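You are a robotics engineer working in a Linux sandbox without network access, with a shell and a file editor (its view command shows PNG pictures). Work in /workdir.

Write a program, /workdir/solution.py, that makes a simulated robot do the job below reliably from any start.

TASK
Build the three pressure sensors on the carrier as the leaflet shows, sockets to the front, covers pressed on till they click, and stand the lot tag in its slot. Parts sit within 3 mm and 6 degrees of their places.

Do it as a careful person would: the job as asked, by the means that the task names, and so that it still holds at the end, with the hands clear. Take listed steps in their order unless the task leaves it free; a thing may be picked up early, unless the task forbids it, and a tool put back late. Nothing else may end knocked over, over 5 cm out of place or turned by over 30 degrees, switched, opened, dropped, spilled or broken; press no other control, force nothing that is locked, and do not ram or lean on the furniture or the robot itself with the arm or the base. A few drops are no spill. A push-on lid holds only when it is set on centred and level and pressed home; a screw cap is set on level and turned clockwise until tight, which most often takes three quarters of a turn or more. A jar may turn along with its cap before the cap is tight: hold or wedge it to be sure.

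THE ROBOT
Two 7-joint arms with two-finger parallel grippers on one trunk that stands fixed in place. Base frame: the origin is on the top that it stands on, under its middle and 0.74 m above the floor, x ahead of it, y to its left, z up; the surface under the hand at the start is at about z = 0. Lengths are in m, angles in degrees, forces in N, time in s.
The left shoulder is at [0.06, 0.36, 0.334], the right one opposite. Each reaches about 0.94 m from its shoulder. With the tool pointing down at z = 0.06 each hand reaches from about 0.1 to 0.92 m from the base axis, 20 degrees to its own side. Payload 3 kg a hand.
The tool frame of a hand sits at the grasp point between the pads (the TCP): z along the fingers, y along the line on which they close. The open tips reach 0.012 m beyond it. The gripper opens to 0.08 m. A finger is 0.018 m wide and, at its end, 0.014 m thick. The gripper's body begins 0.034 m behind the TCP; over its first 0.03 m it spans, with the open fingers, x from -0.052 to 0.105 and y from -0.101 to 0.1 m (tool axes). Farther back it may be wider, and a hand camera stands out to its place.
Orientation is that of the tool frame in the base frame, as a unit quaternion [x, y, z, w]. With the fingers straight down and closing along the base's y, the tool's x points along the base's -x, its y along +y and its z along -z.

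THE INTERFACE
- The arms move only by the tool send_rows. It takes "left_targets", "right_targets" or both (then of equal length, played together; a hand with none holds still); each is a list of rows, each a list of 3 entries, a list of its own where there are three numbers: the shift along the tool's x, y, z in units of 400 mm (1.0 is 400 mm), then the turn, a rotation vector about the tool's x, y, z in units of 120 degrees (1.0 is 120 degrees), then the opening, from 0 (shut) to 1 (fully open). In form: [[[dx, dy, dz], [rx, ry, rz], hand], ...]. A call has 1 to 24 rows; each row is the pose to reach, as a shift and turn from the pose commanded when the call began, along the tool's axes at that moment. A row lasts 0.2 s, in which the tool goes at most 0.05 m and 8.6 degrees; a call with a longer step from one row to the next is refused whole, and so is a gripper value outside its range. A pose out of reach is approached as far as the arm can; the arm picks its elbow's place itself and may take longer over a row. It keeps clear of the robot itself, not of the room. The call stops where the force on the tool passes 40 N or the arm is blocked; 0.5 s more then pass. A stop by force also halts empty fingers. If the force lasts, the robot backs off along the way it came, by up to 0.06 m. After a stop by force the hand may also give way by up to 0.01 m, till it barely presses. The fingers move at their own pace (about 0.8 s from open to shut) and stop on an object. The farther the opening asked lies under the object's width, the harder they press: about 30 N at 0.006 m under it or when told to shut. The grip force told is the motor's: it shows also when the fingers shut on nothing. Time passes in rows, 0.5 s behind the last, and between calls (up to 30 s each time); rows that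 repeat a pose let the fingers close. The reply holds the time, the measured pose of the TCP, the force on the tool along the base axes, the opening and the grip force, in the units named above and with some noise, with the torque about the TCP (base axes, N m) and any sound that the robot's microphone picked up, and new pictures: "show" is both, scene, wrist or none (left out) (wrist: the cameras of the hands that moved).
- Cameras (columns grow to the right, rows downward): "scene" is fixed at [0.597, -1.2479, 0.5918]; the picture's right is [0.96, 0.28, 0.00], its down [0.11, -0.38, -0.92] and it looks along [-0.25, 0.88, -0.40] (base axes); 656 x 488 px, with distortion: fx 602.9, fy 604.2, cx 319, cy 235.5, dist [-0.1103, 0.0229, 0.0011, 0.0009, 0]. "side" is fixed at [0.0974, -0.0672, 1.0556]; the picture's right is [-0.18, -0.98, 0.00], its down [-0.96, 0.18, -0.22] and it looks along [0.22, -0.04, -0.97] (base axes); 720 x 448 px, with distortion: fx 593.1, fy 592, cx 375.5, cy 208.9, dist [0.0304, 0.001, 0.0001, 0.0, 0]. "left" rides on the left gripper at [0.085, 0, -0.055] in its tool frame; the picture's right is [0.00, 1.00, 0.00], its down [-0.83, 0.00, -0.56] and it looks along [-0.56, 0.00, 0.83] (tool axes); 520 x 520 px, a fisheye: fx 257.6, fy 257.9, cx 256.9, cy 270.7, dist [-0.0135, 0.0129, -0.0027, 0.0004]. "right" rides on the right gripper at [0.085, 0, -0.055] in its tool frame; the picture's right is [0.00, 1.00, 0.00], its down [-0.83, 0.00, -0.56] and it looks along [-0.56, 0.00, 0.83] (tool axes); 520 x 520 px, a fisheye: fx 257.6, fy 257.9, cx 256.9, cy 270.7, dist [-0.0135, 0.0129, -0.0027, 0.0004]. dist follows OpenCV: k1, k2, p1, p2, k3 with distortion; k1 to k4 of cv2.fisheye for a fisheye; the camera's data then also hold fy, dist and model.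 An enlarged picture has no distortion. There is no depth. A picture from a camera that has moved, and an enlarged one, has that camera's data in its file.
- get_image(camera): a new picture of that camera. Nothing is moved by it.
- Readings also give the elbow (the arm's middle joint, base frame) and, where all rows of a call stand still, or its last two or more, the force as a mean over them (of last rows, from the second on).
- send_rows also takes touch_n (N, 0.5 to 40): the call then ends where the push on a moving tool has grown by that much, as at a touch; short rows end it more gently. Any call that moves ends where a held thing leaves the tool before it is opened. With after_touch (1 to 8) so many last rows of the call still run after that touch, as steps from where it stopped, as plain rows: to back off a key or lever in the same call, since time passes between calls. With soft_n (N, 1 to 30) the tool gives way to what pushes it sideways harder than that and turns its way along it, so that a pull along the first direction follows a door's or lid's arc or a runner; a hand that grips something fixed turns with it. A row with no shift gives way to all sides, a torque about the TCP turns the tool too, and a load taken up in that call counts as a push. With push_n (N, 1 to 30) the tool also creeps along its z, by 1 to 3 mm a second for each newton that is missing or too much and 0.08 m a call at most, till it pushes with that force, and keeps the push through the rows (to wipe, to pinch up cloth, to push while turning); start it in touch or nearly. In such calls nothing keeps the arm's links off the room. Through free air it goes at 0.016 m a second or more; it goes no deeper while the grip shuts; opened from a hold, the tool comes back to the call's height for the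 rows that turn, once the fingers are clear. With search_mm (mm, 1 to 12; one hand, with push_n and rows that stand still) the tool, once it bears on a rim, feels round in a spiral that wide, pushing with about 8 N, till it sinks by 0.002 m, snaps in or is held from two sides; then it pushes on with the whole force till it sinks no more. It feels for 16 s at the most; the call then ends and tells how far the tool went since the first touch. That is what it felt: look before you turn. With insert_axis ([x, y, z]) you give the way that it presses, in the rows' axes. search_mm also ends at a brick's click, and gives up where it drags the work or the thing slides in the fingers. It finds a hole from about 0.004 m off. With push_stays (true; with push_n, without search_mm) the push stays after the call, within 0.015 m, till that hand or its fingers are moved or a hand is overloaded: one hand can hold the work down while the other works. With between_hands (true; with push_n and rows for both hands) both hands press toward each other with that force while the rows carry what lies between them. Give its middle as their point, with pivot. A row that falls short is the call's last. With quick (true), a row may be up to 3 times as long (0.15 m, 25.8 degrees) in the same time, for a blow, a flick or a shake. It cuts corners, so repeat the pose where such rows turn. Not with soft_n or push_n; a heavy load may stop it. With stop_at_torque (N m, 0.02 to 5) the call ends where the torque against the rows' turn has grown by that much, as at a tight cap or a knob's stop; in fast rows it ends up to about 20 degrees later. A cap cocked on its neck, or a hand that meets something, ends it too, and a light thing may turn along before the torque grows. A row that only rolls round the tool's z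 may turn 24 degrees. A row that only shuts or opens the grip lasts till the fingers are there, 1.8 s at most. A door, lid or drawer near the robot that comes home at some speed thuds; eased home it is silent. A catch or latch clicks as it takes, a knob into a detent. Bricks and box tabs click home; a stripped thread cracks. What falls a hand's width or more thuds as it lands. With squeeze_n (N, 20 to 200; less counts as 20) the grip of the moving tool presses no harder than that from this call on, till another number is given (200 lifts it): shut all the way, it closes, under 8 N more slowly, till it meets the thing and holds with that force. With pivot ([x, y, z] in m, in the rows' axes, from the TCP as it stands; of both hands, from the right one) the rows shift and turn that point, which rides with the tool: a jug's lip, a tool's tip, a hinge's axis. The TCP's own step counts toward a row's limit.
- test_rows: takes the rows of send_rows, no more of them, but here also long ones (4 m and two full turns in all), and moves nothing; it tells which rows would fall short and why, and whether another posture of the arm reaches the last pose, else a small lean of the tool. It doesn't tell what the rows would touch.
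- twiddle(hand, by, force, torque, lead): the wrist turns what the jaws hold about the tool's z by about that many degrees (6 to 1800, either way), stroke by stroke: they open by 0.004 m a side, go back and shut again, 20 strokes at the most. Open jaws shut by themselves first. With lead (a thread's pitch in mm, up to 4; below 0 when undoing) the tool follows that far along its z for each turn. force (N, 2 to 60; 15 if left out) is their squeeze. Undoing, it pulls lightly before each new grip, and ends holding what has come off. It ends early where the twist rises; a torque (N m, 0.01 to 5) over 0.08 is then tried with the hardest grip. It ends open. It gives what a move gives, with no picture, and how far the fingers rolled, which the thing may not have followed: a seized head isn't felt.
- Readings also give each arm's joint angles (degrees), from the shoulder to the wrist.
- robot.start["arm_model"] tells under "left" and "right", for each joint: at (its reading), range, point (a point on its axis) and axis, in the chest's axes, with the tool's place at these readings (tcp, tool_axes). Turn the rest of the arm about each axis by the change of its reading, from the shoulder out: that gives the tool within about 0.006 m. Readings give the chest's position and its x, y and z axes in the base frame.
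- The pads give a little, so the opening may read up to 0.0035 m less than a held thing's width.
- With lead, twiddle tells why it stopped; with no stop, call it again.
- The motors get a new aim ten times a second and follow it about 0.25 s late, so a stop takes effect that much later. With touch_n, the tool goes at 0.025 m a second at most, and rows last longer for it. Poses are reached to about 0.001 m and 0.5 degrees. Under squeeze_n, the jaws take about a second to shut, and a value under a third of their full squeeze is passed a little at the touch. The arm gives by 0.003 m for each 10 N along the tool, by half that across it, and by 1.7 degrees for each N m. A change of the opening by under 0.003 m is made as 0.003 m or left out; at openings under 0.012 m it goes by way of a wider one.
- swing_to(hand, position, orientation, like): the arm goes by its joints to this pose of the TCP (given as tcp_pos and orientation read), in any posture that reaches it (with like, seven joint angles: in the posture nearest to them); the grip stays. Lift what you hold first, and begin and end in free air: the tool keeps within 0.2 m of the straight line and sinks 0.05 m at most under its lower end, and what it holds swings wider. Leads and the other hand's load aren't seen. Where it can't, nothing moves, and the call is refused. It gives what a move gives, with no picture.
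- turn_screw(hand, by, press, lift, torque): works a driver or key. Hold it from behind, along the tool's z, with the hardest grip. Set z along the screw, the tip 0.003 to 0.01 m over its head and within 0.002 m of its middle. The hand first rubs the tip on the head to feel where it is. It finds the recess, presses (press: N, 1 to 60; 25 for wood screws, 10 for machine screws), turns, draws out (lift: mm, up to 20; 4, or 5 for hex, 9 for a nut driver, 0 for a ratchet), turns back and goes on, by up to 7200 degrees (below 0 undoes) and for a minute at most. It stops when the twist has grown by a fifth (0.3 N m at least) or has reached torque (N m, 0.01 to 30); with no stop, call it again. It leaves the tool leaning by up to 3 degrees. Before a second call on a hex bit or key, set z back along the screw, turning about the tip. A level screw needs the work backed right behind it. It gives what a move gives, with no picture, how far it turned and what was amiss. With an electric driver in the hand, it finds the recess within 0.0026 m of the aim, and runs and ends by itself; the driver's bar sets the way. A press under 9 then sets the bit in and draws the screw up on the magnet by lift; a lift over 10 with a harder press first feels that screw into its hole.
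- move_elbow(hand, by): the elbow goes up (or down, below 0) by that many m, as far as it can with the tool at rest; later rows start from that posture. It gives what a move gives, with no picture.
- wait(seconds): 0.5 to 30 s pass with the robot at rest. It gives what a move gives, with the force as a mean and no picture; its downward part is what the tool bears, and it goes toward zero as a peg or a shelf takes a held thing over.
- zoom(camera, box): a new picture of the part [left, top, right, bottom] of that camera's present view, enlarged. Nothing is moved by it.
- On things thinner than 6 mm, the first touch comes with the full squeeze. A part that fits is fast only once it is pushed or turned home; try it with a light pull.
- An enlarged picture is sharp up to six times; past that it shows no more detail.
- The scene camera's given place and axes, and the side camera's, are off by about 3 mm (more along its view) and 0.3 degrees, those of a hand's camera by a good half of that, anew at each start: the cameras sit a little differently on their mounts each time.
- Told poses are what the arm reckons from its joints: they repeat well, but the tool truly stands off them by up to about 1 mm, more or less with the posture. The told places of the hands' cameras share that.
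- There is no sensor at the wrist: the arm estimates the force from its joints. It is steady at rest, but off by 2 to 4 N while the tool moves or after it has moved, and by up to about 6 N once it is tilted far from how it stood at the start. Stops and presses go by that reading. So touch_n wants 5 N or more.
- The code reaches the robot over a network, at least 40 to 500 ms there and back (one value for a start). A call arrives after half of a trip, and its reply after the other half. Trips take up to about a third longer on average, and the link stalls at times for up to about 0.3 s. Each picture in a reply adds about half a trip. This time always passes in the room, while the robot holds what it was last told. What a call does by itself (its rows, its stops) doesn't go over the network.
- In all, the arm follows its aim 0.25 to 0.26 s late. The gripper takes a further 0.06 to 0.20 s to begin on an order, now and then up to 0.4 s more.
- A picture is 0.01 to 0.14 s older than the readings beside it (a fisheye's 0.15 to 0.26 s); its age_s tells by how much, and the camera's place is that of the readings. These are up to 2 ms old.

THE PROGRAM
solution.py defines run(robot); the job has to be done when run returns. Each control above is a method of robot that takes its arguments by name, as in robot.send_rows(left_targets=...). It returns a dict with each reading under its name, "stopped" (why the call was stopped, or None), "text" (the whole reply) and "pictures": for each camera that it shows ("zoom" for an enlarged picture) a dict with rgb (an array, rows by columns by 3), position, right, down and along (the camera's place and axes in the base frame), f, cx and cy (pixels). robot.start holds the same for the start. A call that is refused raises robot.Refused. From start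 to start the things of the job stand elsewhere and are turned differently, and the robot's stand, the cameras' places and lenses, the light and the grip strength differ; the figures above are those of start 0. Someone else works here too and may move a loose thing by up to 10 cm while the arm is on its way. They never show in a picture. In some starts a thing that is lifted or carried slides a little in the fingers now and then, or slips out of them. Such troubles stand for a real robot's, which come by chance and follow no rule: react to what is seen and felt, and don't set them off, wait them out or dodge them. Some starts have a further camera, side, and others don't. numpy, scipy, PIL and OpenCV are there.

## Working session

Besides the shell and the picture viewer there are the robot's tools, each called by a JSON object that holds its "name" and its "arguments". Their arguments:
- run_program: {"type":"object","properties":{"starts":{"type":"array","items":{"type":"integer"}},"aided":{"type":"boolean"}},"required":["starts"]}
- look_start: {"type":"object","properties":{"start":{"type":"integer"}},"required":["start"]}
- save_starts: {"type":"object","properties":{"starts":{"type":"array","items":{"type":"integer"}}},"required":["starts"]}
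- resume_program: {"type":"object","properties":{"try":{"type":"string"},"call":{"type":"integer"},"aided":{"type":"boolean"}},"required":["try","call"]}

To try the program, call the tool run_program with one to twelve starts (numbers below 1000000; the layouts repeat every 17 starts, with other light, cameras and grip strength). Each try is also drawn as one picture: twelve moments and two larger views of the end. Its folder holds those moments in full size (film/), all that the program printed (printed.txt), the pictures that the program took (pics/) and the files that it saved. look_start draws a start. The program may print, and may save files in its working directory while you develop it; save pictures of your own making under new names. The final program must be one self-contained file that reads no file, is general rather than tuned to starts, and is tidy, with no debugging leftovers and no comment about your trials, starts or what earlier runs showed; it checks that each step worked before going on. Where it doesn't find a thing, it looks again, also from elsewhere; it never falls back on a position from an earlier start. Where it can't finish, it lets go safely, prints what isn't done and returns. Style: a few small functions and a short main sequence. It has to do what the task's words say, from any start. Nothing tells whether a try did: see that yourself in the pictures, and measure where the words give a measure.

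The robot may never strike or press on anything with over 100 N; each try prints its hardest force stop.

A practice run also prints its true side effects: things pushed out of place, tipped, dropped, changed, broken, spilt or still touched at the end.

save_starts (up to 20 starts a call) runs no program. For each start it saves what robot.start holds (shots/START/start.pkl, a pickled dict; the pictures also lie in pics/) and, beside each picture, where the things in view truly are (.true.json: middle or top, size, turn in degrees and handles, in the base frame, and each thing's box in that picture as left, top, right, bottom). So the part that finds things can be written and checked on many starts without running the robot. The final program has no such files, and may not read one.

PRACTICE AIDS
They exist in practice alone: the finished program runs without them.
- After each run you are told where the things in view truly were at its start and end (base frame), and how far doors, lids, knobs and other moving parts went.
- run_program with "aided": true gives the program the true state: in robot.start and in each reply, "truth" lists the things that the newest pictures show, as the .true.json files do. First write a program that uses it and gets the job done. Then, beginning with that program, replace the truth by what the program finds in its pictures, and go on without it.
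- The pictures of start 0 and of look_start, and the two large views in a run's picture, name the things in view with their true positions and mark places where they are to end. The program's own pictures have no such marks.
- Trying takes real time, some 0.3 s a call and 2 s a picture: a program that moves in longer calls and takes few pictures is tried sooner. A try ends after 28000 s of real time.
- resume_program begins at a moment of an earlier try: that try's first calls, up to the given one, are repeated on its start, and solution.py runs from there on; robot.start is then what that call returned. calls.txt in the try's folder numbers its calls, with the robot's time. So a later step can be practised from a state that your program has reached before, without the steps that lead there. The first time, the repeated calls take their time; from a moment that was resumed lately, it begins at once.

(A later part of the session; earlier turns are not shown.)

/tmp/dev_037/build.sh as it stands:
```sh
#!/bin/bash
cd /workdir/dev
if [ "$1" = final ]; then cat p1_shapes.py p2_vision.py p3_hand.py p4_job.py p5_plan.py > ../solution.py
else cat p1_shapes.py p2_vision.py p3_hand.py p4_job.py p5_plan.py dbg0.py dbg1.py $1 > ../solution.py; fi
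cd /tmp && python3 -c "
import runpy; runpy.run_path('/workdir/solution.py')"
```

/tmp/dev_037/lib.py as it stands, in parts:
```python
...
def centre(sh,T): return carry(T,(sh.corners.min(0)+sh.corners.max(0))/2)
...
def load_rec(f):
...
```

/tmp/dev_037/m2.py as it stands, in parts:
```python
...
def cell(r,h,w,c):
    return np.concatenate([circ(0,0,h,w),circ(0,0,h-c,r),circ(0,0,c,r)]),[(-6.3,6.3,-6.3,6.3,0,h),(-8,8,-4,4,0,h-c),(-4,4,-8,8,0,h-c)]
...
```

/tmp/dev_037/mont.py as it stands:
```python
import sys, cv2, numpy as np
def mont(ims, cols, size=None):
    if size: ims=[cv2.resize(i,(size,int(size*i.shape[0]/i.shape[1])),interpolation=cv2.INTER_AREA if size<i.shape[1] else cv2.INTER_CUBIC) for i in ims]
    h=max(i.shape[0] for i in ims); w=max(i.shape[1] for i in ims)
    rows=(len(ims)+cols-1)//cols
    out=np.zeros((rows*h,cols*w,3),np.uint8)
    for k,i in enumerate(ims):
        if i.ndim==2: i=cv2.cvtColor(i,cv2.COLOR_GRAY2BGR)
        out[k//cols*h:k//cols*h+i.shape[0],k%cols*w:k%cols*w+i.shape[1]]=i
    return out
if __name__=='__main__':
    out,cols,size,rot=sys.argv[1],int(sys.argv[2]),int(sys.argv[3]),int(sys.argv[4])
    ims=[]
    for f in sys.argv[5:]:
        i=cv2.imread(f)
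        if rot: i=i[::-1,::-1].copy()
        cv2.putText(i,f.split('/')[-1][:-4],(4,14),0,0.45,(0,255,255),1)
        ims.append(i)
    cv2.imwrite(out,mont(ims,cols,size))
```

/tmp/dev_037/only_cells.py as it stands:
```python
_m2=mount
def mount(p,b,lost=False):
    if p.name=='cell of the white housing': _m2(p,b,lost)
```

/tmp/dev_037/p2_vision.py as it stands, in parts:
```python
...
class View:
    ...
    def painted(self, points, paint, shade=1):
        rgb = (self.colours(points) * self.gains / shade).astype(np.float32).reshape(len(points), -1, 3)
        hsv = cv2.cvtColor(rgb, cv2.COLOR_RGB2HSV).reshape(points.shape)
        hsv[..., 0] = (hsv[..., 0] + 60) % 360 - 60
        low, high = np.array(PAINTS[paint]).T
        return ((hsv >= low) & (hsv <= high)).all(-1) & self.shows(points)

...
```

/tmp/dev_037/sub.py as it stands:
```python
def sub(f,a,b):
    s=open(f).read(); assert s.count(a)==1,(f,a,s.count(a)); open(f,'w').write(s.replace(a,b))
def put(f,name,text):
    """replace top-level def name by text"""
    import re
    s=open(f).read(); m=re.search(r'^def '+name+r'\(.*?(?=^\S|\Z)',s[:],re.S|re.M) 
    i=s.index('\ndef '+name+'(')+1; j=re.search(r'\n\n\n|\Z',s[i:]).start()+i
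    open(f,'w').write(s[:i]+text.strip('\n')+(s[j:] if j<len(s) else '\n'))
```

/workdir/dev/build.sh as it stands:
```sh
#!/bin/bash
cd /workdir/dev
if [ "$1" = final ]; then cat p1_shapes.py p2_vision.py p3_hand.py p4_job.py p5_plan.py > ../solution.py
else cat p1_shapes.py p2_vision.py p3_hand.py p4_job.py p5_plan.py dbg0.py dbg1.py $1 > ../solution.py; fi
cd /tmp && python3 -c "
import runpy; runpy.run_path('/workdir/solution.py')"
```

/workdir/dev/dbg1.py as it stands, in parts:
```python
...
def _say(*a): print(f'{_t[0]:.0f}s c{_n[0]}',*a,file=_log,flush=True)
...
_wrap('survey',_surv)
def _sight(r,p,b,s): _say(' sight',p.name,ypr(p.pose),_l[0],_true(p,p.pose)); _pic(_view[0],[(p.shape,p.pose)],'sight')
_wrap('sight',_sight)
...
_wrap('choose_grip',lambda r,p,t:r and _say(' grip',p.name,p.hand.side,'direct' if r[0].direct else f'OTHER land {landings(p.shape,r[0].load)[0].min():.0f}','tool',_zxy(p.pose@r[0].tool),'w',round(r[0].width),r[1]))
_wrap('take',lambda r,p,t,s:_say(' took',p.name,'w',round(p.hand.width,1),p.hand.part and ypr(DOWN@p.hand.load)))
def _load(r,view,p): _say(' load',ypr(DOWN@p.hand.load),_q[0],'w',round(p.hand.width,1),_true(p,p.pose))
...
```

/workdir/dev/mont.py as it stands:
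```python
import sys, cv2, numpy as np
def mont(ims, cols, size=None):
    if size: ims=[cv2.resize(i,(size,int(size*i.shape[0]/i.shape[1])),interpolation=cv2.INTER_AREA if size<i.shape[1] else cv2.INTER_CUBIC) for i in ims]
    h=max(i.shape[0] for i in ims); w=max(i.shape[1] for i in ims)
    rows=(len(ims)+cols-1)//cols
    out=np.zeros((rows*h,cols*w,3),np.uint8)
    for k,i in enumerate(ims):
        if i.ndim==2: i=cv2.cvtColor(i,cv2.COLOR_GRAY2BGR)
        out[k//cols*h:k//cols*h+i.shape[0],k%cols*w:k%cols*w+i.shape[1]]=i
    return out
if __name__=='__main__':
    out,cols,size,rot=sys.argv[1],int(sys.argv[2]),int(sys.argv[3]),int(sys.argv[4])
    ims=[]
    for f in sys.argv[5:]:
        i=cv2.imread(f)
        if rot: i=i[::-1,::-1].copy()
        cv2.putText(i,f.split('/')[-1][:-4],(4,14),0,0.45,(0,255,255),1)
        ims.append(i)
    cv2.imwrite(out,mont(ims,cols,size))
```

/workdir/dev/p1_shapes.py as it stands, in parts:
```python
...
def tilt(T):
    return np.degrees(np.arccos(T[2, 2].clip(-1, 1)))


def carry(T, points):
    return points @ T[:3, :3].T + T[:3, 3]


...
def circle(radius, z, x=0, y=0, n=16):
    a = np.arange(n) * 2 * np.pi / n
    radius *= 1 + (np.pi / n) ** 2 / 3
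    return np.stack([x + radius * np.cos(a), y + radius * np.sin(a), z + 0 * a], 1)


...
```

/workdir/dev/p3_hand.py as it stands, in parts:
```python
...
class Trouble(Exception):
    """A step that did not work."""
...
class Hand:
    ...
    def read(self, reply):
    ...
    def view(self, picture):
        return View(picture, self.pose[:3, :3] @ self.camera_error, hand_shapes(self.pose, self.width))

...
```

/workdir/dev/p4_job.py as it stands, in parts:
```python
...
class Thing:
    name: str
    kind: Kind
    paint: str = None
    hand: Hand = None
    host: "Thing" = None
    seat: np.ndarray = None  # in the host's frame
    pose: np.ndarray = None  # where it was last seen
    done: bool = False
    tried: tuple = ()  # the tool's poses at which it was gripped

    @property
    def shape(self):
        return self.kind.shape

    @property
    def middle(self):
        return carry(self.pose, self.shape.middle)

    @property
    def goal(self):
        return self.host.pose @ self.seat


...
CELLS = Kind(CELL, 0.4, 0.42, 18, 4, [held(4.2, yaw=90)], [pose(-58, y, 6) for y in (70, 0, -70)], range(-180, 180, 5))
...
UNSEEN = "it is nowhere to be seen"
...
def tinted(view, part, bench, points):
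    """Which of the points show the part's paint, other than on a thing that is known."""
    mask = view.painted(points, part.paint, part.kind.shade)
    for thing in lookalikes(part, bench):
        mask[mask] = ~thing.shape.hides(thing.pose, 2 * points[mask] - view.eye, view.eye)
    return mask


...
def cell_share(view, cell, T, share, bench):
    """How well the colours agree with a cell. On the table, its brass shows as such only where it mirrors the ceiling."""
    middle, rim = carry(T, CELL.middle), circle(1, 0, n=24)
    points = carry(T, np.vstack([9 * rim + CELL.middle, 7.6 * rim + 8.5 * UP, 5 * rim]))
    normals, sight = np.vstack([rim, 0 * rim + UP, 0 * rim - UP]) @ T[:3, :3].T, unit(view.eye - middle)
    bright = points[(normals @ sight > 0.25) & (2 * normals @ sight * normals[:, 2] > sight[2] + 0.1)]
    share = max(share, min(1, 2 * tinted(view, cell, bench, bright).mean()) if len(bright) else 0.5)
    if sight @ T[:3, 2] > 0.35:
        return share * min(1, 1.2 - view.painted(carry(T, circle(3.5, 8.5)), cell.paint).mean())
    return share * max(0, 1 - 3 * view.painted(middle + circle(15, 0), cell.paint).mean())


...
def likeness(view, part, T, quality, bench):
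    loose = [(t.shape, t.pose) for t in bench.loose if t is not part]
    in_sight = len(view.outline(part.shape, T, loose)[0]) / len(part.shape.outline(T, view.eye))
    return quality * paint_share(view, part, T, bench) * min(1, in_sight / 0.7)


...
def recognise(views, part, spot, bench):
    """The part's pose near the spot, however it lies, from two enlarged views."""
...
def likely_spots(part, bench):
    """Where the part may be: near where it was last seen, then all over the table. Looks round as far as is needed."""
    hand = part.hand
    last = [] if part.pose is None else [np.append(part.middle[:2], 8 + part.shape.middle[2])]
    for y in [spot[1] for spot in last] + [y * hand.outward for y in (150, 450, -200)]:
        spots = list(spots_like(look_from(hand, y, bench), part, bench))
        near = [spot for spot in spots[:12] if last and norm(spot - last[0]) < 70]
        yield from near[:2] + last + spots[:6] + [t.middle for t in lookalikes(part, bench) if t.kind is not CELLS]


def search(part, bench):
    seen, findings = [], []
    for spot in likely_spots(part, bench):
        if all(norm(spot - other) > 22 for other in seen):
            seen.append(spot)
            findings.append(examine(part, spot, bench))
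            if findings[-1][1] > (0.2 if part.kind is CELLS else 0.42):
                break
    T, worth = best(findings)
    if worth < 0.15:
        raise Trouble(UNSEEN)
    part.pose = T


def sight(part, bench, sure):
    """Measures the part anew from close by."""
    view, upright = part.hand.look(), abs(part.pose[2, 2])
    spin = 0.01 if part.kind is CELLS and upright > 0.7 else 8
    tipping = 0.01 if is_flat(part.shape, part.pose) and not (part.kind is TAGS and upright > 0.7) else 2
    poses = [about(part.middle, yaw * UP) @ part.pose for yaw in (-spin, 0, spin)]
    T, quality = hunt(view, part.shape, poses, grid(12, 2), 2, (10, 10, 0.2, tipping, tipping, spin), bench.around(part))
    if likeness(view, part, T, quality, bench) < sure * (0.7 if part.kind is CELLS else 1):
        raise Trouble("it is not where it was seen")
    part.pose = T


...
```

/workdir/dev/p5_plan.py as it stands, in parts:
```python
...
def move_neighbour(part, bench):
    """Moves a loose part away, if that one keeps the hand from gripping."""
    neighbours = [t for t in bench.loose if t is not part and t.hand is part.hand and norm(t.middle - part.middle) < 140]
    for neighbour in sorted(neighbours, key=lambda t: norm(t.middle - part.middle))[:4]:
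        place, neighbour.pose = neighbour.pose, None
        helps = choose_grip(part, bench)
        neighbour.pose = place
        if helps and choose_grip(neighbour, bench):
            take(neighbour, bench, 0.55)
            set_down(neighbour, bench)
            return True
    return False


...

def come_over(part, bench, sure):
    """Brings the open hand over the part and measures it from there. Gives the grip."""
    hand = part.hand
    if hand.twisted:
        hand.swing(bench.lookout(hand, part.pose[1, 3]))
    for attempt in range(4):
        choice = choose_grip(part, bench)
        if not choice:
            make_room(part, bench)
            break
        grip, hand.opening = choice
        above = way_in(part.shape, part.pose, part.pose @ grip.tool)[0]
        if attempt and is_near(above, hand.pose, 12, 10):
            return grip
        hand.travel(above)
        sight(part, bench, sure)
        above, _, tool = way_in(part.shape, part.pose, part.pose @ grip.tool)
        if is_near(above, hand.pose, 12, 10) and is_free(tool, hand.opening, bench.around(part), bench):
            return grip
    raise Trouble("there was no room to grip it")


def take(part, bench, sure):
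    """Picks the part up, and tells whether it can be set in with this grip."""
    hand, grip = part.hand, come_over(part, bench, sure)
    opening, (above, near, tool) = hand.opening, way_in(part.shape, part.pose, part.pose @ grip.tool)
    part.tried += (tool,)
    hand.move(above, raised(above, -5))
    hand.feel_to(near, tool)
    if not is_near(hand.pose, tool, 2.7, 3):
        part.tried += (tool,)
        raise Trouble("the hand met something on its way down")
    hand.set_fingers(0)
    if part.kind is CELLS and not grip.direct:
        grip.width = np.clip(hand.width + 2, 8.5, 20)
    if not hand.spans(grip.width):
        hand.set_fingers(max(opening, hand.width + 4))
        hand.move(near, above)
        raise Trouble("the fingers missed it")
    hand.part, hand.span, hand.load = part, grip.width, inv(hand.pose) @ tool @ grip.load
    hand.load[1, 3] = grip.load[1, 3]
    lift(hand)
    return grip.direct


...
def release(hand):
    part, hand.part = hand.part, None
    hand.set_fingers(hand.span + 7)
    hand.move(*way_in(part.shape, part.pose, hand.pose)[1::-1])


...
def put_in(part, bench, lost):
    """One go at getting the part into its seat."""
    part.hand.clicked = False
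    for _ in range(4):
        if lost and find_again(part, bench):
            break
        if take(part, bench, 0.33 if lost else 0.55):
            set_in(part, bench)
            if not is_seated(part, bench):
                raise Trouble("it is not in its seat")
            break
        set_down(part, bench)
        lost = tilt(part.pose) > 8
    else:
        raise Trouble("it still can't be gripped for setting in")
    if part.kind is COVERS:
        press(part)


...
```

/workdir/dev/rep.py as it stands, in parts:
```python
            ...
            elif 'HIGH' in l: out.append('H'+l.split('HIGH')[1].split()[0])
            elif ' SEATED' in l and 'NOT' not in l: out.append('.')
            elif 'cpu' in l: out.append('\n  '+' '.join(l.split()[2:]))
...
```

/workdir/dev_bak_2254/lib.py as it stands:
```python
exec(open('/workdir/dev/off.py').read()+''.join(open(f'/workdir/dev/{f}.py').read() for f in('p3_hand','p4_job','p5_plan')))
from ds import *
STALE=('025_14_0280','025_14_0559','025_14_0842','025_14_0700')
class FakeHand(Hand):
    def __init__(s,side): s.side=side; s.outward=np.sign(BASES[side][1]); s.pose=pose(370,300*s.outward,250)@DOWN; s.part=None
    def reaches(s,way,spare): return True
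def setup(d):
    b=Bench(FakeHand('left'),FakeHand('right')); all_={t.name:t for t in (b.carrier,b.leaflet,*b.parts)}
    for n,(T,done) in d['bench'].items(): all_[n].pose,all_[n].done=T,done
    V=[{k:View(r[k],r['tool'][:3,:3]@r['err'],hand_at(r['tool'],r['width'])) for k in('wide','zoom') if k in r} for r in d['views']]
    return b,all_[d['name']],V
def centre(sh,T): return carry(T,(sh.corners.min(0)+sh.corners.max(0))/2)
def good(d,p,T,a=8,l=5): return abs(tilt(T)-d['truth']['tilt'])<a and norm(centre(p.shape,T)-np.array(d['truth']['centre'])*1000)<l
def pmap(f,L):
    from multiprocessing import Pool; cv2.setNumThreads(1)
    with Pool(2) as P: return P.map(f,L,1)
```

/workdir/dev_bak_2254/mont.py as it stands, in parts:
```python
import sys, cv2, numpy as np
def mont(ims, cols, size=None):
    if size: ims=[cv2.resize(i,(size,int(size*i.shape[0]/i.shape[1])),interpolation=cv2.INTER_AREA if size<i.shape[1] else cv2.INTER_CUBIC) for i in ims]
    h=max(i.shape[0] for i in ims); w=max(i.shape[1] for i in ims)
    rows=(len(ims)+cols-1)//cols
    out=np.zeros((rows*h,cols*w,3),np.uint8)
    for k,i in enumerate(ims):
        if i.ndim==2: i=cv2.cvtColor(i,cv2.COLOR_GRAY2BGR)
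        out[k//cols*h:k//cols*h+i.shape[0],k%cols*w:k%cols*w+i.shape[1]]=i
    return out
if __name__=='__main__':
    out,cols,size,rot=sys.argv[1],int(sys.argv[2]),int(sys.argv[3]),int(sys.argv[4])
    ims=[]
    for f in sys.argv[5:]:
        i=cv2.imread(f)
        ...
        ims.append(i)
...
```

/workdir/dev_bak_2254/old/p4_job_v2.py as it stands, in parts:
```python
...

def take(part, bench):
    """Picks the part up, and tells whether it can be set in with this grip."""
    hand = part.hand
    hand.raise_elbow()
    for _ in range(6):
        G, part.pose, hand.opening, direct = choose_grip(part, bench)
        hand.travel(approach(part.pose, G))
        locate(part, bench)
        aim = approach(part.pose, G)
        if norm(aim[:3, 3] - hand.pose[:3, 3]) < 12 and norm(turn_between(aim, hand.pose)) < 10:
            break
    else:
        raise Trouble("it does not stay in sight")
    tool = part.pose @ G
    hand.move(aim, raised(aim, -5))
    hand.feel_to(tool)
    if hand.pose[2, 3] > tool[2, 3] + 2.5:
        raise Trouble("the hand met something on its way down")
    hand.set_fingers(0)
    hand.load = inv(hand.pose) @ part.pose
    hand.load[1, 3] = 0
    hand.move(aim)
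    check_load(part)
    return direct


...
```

View /workdir/v/a.png

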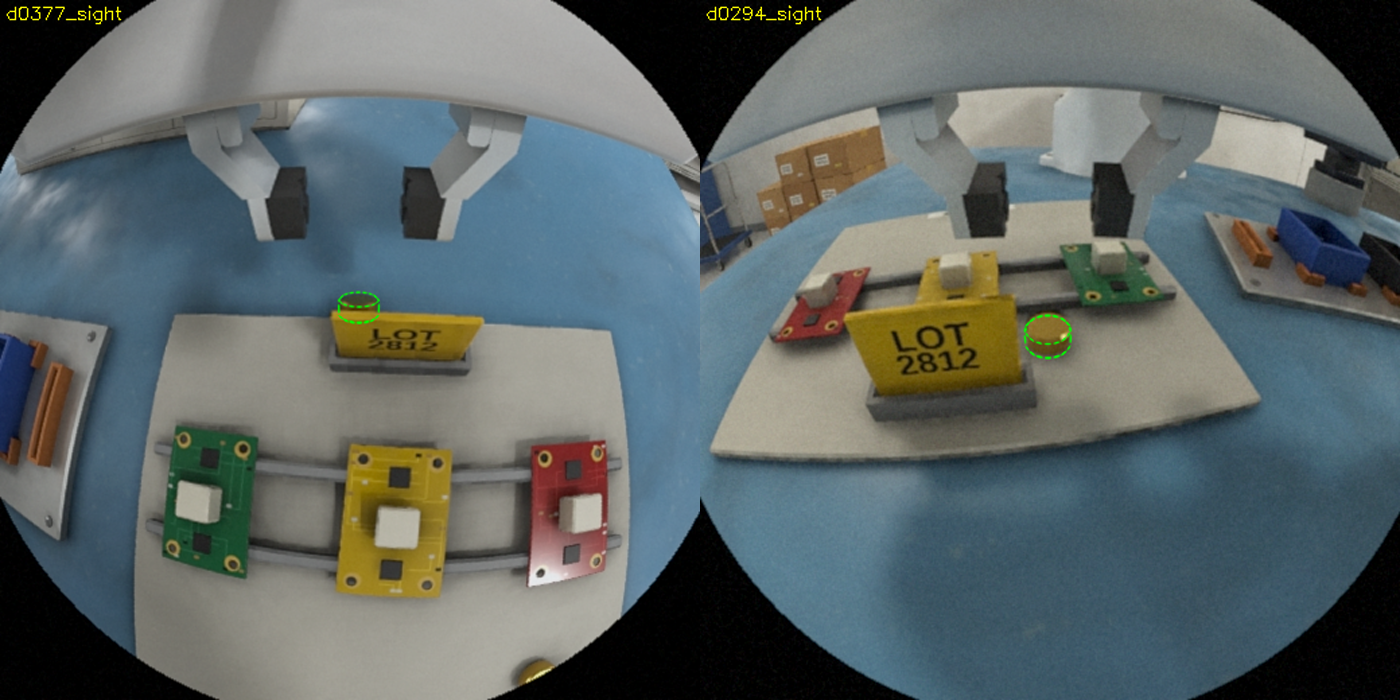

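```bash
cd /workdir/dev; python3 - <<'E'
exec(open('sub.py').read())
f='p4_job.py'
sub(f,"1 - 3 * view.painted(middle + circle(15, 0), cell.paint).mean())","1 - 3 * tinted(view, cell, bench, middle + circle(15, 0)).mean())")
sub(f,'''    done: bool = False
''','''    done: bool = False
    proof: float = 0.55  # how like it the picture from close by has to look
''')
sub(f,'''        raise Trouble(UNSEEN)
    part.pose = T
''','''        raise Trouble(UNSEEN)
    found_twice = worth > 0.4 and part.pose is not None and norm(carry(T, part.shape.middle) - part.middle) < 4
    part.pose, part.proof = T, 0 if found_twice else 0.33
''')
sub(f,"def sight(part, bench, sure):","def sight(part, bench):")
sub(f,'''    if likeness(view, part, T, quality, bench) < sure * (0.7 if part.kind is CELLS else 1):
        raise Trouble("it is not where it was seen")
    part.pose = T
''','''    alike = likeness(view, part, T, quality, bench) / (0.7 if part.kind is CELLS else 1)
    if alike < part.proof:
        raise Trouble("it is not where it was seen")
    if alike > 0.33:
        part.pose = T
''')
f='p5_plan.py'
sub(f,"take(neighbour, bench, 0.55)","take(neighbour, bench)")
sub(f,"def come_over(part, bench, sure):","def come_over(part, bench):")
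sub(f,"sight(part, bench, sure)","sight(part, bench)")
sub(f,"def take(part, bench, sure):","def take(part, bench):")
sub(f,"come_over(part, bench, sure)","come_over(part, bench)")
sub(f,"take(part, bench, 0.33 if lost else 0.55)","take(part, bench)")
sub(f,'''    part, hand.part = hand.part, None
''','''    part, hand.part = hand.part, None
    part.proof = Thing.proof
''')
f='dbg1.py'
sub(f,"def _sight(r,p,b,s)","def _sight(r,p,b)")
sub(f,"lambda r,p,t,s:_say(' took'","lambda r,p,t:_say(' took'")
E
cd ..; grep -E " c(18[6-9][0-9]|19[0-9][0-9]|20[0-9][0-9]) " runs/046_start6/log.txt | grep -v "test " | cut -c1-190 | head -30
```

```text
3747s c1861  sight white cover [371.1 439.3  -0.  -15.    0.   -0. ] 0.82 | est-true [ 2.1  0.3 -0. ] yaw -15.0 tilt 0
3754s c1865  took white cover w 53.7 [ -8.    0.  -19.9  -0.  -20.   -0.1]
3758s c1866     FELL white cover [300.  86.  72.]
3758s c1866   ! put_in it slipped out of the fingers
3765s c1873  host [285.8  86.1   7.9   0.1   0.1  -0.1] 0.82
3765s c1873  NOT SEATED white cover [-0.2 -0.  26.3  0.1  0.2 -0.2] 0.28 | est-true [-10.3   1.1  24.6] yaw 1.0 tilt 7
3778s c1886  recog white cover [240.  44.  10.] [224.4   7.   37.6  92.6  15.8  99. ] tilt 99 M 0.08 | est-true [-66.7 -78.   -0.1] yaw 1.0 tilt 7
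3799s c1894  recog white cover [320. 120.  10.] [317.8  92.2  36.   89.9   0.  180. ] tilt 180 M 0.16 | est-true [21.8  7.2 -6. ] yaw 1.0 tilt 7
3820s c1902  recog white cover [286.  86.  13.] [ 297.2   66.2   60.2 -179.    -6.3  112.9] tilt 113 M 0.24 | est-true [  0.9 -14.2  21.3] yaw 1.0 tilt 7
3838s c1910  recog white cover [652. 344.  10.] [ 654.6  332.9   63.6  169.7  -23.5 -174. ] tilt 156 M -0.0 | est-true [356.5 247.7  22.1] yaw 1.0 tilt 7
3859s c1918  recog white cover [ 244. -148.   10.] [ 274.6 -153.3   59.5 -148.3   53.2  128.2] tilt 112 M 0.09 | est-true [ -21.4 -233.6   20.7] yaw 1.0 tilt 7
3879s c1926  recog white cover [ 204. -268.   10.] [ 234.8 -231.5   38.8   62.2  -58.9 -167.6] tilt 120 M 0.03 | est-true [ -60.2 -312.3   -0.7] yaw 1.0 tilt 7
3902s c1934  recog white cover [ 652. -492.   10.] [ 688.2 -465.9   39.5  -78.2   -0.   -90. ] tilt 90 M 0.01 | est-true [ 397.1 -549.9    2.5] yaw 1.0 tilt 7
3914s c1942  recog white cover [ 348. -352.   10.] [ 309.6 -317.5   40.3   29.4   79.9   42.4] tilt 83 M 0.05 | est-true [  18.4 -403.7    3.9] yaw 1.0 tilt 7
3937s c1950  recog white cover [ 356. -304.   10.] [ 345.7 -252.1   33.6  179.2   18.5  -54.5] tilt 57 M 0.12 | est-true [  48.7 -341.1   -0.6] yaw 1.0 tilt 7
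3964s c1963  recog white cover [652. 408.  10.] [646.5 376.1  64.5  -6.6  17.4 175.4] tilt 162 M -0.0 | est-true [349.  290.9  22.8] yaw 1.0 tilt 7
3986s c1971  recog white cover [ 240. -260.   10.] [ 281.  -237.7   33.5  -24.7   17.3   56.6] tilt 58 M 0.1 | est-true [ -16.  -326.9   -0.9] yaw 1.0 tilt 7
4006s c1979  recog white cover [648.  52.  10.] [ 595.5   85.1   41.3   35.4  -80.  -128.7] tilt 96 M 0.02 | est-true [299.7   5.    3.7] yaw 1.0 tilt 7
4024s c1992  recog white cover [236. 120.  10.] [259.6 108.9   8.9   0.1  -0.    0. ] tilt 0 M 0.04 | est-true [-36.4  23.9 -23.1] yaw 1.0 tilt 7
4044s c2000  recog white cover [332.  40.  10.] [ 340.1   14.3   50.3   93.9  -21.  -100.5] tilt 100 M 0.47 | est-true [ 39.1 -70.7  12.4] yaw 1.0 tilt 7
4044s c2001  grip white cover left OTHER land 15 tool [320   7  66   4  21 -20] w 75 80.0
4070s c2004   ! sight it is not where it was seen
4070s c2004  sight white cover [ 340.1   14.3   50.3   93.9  -21.  -100.5] 0.0 | est-true [ 39.1 -70.7  12.4] yaw 1.0 tilt 7
4070s c2004  took white cover w 79.9 None
4083s c2018  recog white cover [335.  14.  13.] [342.1 -29.2  39.2  -6.4  80.2 173.6] tilt 100 M 0.09 | est-true [  41.2 -114.2    1.4] yaw 1.0 tilt 7
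4100s c2026  recog white cover [652. 272.  10.] [647.6 243.   68.5 -95.4  -3.7 160. ] tilt 160 M -0.0 | est-true [349.8 157.9  26.9] yaw 1.0 tilt 7
4120s c2034  recog white cover [ 252. -148.   10.] [ 280.2 -152.3   62.7  -24.5   45.8 -121.8] tilt 112 M 0.1 | est-true [ -15.8 -232.7   23.9] yaw 1.0 tilt 7
4139s c2042  recog white cover [ 312. -152.   10.] [ 284.  -152.2   60.4 -168.2   26.8  115.4] tilt 113 M 0.13 | est-true [ -12.  -232.6   21.5] yaw 1.0 tilt 7
4158s c2050  recog white cover [ 652. -460.   10.] [ 680.2 -427.7   27.3   89.4    0.   -90. ] tilt 90 M 0.01 | est-true [ 379.2 -512.7   -9.7] yaw 1.0 tilt 7
4175s c2058  recog white cover [648.  96.  10.] [603.2  97.9  31.4 179.    7.9 -75.8] tilt 76 M 0.02 | est-true [306.9   8.1  -4.4] yaw 1.0 tilt 7
```

```bash
cd /workdir; cat > dev/t38.py <<'E'
exec(open('/workdir/dev/lib.py').read())
for f in ('1902','1894'):
    d,b,p,V=load_rec(f'/workdir/runs/046_start6/rec{f}.pkl')
    for z in (13,35):
        T,w=recognise(V,p,np.append(d['spot'][:2],z),b); print(f,z,round(tilt(T)),round(w,2),(centre(p.shape,T)-1000*np.array(d['t']['centre'])).round(1))
E
python3 dev/t38.py; rm -f v/a.png; python3 dev/mont.py v/a.png 2 450 0 runs/046_start6/d1902_rec0.png runs/046_start6/d1902_rec1.png
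```

```text
1902 13 113 0.24 [  0.9 -14.2  21.3]
1902 35 7 0.69 [ 2.5  0.4 -0.5]
1894 13 77 0.01 [-10.3  58.    4.9]
1894 35 7 0.72 [ 2.4  0.3 -0.3]
```

View /workdir/v/a.png

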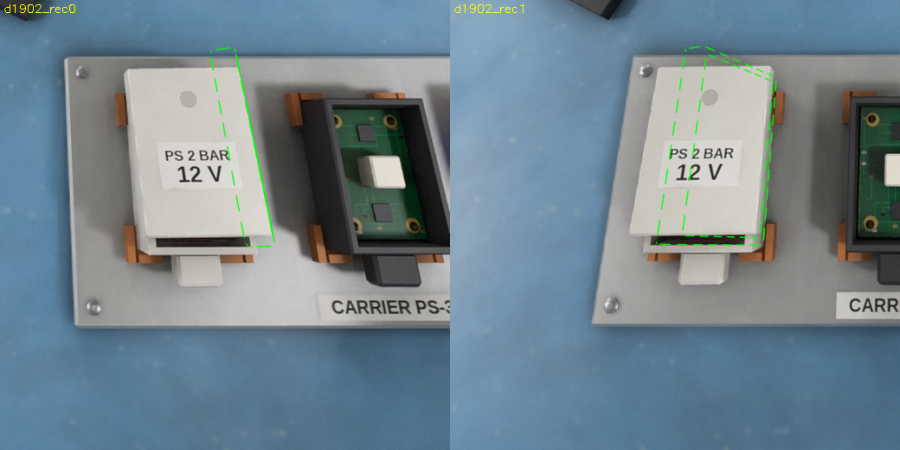

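```bash
cd /workdir/dev; python3 - <<'E'
exec(open('sub.py').read())
f='p4_job.py'
sub(f,"[np.append(part.middle[:2], 8 + part.shape.middle[2])]","[np.append(part.middle[:2], carry(part.goal, part.shape.middle)[2])]")
E
cd ..; cat dev/resume.py; ls runs/046_start4/state*.pkl | tr '\n' ' ' | sed 's|runs/046_start4/||g'; echo; ls runs/046_start5/state*.pkl | tr '\n' ' '| sed 's|runs/046_start5/||g'; cat dev/only_cells.py
```

```text
"""python3 dev/resume.py runs/030_start2/state0123.pkl [extra hook]: debug build that begins from that state"""
import sys,pickle,base64,zlib,subprocess,re,numpy as np,os
d=pickle.load(open(sys.argv[1],'rb'))
s={k:d[k] for k in('bench','err','bare') if k in d}
if 'err' not in s:
    L=open(os.path.dirname(sys.argv[1])+'/log.txt').read()
    s['err']=[np.array(re.search(f'cal {h} \\[(.*?)\\]',L).group(1).split(),float) for h in('left','right')]
open('/workdir/dev/_resume.py','w').write(f'''

import base64 as _b64,zlib as _z
def survey(b):
    s=_pickle.loads(_z.decompress(_b64.b64decode({base64.b64encode(zlib.compress(pickle.dumps(s)))!r})))
    for o in (b.carrier,b.holder,b.leaflet,*b.parts): o.pose,o.done=s['bench'][o.name]
    for h,e in zip(b.hands,s['err']): h.camera_error=e
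    if 'bare' in s: b.bare=np.unpackbits(s['bare'])[:b.bare.size].reshape(b.bare.shape).astype(bool)
    else:
        for h,y in ((0,0),(0,350),(1,-370)): look_from(b.hands[h],y,b)
_m1=mount
def mount(p,b,lost=False):
    if not p.done: _m1(p,b,lost)
''')
subprocess.run(['/workdir/dev/build.sh',' '.join(['_resume.py']+sys.argv[2:])])
state0047.pkl state0063.pkl state0067.pkl state0078.pkl state0119.pkl state0142.pkl state0155.pkl state0183.pkl state0206.pkl state0284.pkl state0304.pkl state0360.pkl state0379.pkl state0398.pkl state0417.pkl state0436.pkl state0455.pkl state0474.pkl state0493.pkl state0512.pkl state0525.pkl state0558.pkl state0576.pkl state0609.pkl state0624.pkl state0657.pkl state0697.pkl state0708.pkl state0758.pkl state0769.pkl state0819.pkl state0830.pkl state0874.pkl state0885.pkl 
state0047.pkl state0058.pkl state0085.pkl state0126.pkl state0146.pkl state0169.pkl state0184.pkl state0218.pkl state0257.pkl state0268.pkl state0296.pkl state0316.pkl state0336.pkl state0356.pkl state0376.pkl state0396.pkl state0416.pkl state0436.pkl state0456.pkl state0470.pkl state0511.pkl state0522.pkl state0559.pkl state0582.pkl state0610.pkl state0626.pkl state0640.pkl state0656.pkl state0672.pkl state0687.pkl _m2=mount
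def mount(p,b,lost=False):
    if p.kind is CELLS: _m2(p,b,True)
```

```bash
cd /workdir; python3 dev/resume.py runs/046_start4/state0379.pkl only_cells.py
```

```text
(no output)
```

{"name": "resume_program", "arguments": {"try": "046_start4", "call": 379, "aided": true}}

```text
start 4: the program ran to its end; ended at 1048 s after 140 calls; force stops 0; side effects: none; picture: runs/047_start4/film.png
truly, at the start (base frame, m): lot tag middle [0.344, -0.337, 0.027], turned -86.0 degrees; white sensor housing middle [0.173, 0.226, 0.014], turned -94.0 degrees; pressure cell middle [0.192, -0.277, 0.01], turned -86.0 degrees; red sensor board middle [0.282, -0.415, 0.02], turned -86.0 degrees; black sensor housing middle [0.256, 0.395, 0.014], turned -124.0 degrees; pressure cell middle [0.197, -0.347, 0.01], turned -86.0 degrees; green sensor board middle [0.272, -0.267, 0.02], turned -86.0 degrees; blue sensor housing middle [0.139, 0.119, 0.014], turned -60.0 degrees; pressure cell middle [0.201, -0.416, 0.01], turned -86.0 degrees; yellow sensor board middle [0.277, -0.341, 0.02], turned -86.0 degrees; white sensor cover middle [0.509, 0.303, 0.005], turned -70.0 degrees; black sensor cover middle [0.419, 0.163, 0.005], turned -61.0 degrees; blue sensor cover middle [0.402, 0.327, 0.005], turned -58.0 degrees; leaflet middle [0.629, -0.037, 0.133], turned -93.0 degrees; sensor parts holder middle [0.254, -0.343, 0.008], turned -86.0 degrees
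truly, at the end (base frame, m): lot tag middle [0.344, -0.337, 0.027], turned -86.0 degrees; white sensor housing middle [0.278, 0.085, 0.022], turned -90.0 degrees; pressure cell middle [0.285, 0.086, 0.016], turned -75.0 degrees; red sensor board middle [0.282, -0.415, 0.02], turned -86.0 degrees; black sensor housing middle [0.278, -0.005, 0.022], turned -90.0 degrees; pressure cell middle [0.285, -0.005, 0.016], turned 89.0 degrees; green sensor board middle [0.272, -0.267, 0.02], turned -86.0 degrees; blue sensor housing middle [0.278, -0.095, 0.022], turned -90.0 degrees; pressure cell middle [0.285, -0.095, 0.016], turned -54.0 degrees; yellow sensor board middle [0.277, -0.342, 0.02], turned -88.0 degrees; white sensor cover middle [0.509, 0.303, 0.005], turned -70.0 degrees; black sensor cover middle [0.419, 0.163, 0.005], turned -61.0 degrees; blue sensor cover middle [0.402, 0.327, 0.005], turned -58.0 degrees; sensor parts holder middle [0.254, -0.343, 0.008], turned -86.0 degrees
```

```bash
cd /workdir; python3 dev/resume.py runs/046_start5/state0296.pkl only_cells.py
```

```text
(no output)
```

{"name": "resume_program", "arguments": {"try": "046_start5", "call": 296, "aided": true}}

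```text
start 5: the program ran to its end; ended at 809 s after 121 calls; force stops 0; side effects: none; picture: runs/048_start5/film.png
truly, at the start (base frame, m): lot tag middle [0.443, -0.402, 0.027], turned -70.0 degrees; white sensor housing middle [0.161, 0.21, 0.014], turned -103.0 degrees; pressure cell middle [0.28, -0.386, 0.01], turned -70.0 degrees; red sensor board middle [0.405, -0.494, 0.02], turned -70.0 degrees; black sensor housing middle [0.282, 0.274, 0.014], turned -127.0 degrees; pressure cell middle [0.304, -0.451, 0.01], turned -70.0 degrees; green sensor board middle [0.355, -0.354, 0.02], turned -70.0 degrees; blue sensor housing middle [0.152, 0.001, 0.014], turned -76.0 degrees; pressure cell middle [0.328, -0.517, 0.01], turned -70.0 degrees; yellow sensor board middle [0.38, -0.424, 0.02], turned -70.0 degrees; white sensor cover middle [0.496, 0.228, 0.005], turned -77.0 degrees; black sensor cover middle [0.324, 0.109, 0.005], turned -83.0 degrees; blue sensor cover middle [0.384, 0.185, 0.005], turned -89.0 degrees; leaflet middle [0.642, -0.091, 0.133], turned -89.0 degrees; sensor parts holder middle [0.359, -0.432, 0.008], turned -70.0 degrees
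truly, at the end (base frame, m): lot tag middle [0.443, -0.402, 0.027], turned -70.0 degrees; white sensor housing middle [0.278, -0.015, 0.022], turned -90.0 degrees; pressure cell middle [0.286, -0.016, 0.016], turned -93.0 degrees; red sensor board middle [0.405, -0.494, 0.02], turned -70.0 degrees; black sensor housing middle [0.278, -0.105, 0.022], turned -90.0 degrees; pressure cell middle [0.286, -0.105, 0.016], turned -60.0 degrees; green sensor board middle [0.355, -0.355, 0.02], turned -70.0 degrees; blue sensor housing middle [0.278, -0.195, 0.022], turned -90.0 degrees; pressure cell middle [0.285, -0.196, 0.016], turned 105.0 degrees; yellow sensor board middle [0.38, -0.424, 0.02], turned -70.0 degrees; white sensor cover middle [0.496, 0.228, 0.005], turned -77.0 degrees; black sensor cover middle [0.324, 0.109, 0.005], turned -83.0 degrees; blue sensor cover middle [0.384, 0.185, 0.005], turned -89.0 degrees; sensor parts holder middle [0.359, -0.432, 0.008], turned -70.0 degrees
```

```bash
cd /workdir; python3 dev/rep.py 047 | cut -c1-700;  python3 dev/rep.py 048 | cut -c1-700
```

```text
== 047_start4 t 1048s elbow max|y| [ 266 -477  558] c52 min z [ 321 -313  524] c60
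  r141/137:0.67 O99 O102 r90/90:0.84 O17 . r0/0:0.54 O5 O5 . 
  cpu 93 wall 249
== 048_start5 t 808s elbow max|y| [ 183 -561  560] c62 min z [136 -43 353] c24
  r180/180:0.6 O107 O107 r180/180:0.67 O99 r90/90:0.55 O12 . 
  cpu 68 wall 207
```

```bash
cd /workdir; python3 - <<'E'
exec(open('dev/sub.py').read())
sub('dev/rep.py',"out.append('.')","out.append('.' if not re.search(r'tilt (\\d+)$',l) or int(re.search(r'tilt (\\d+)$',l).group(1))<4 else '<BAD '+c+l[-40:]+'>')")
E
python3 dev/rep.py 04[4-8] | grep -o "<BAD[^>]*>"; dev/build.sh drop.py
```

```text
(no output)
```

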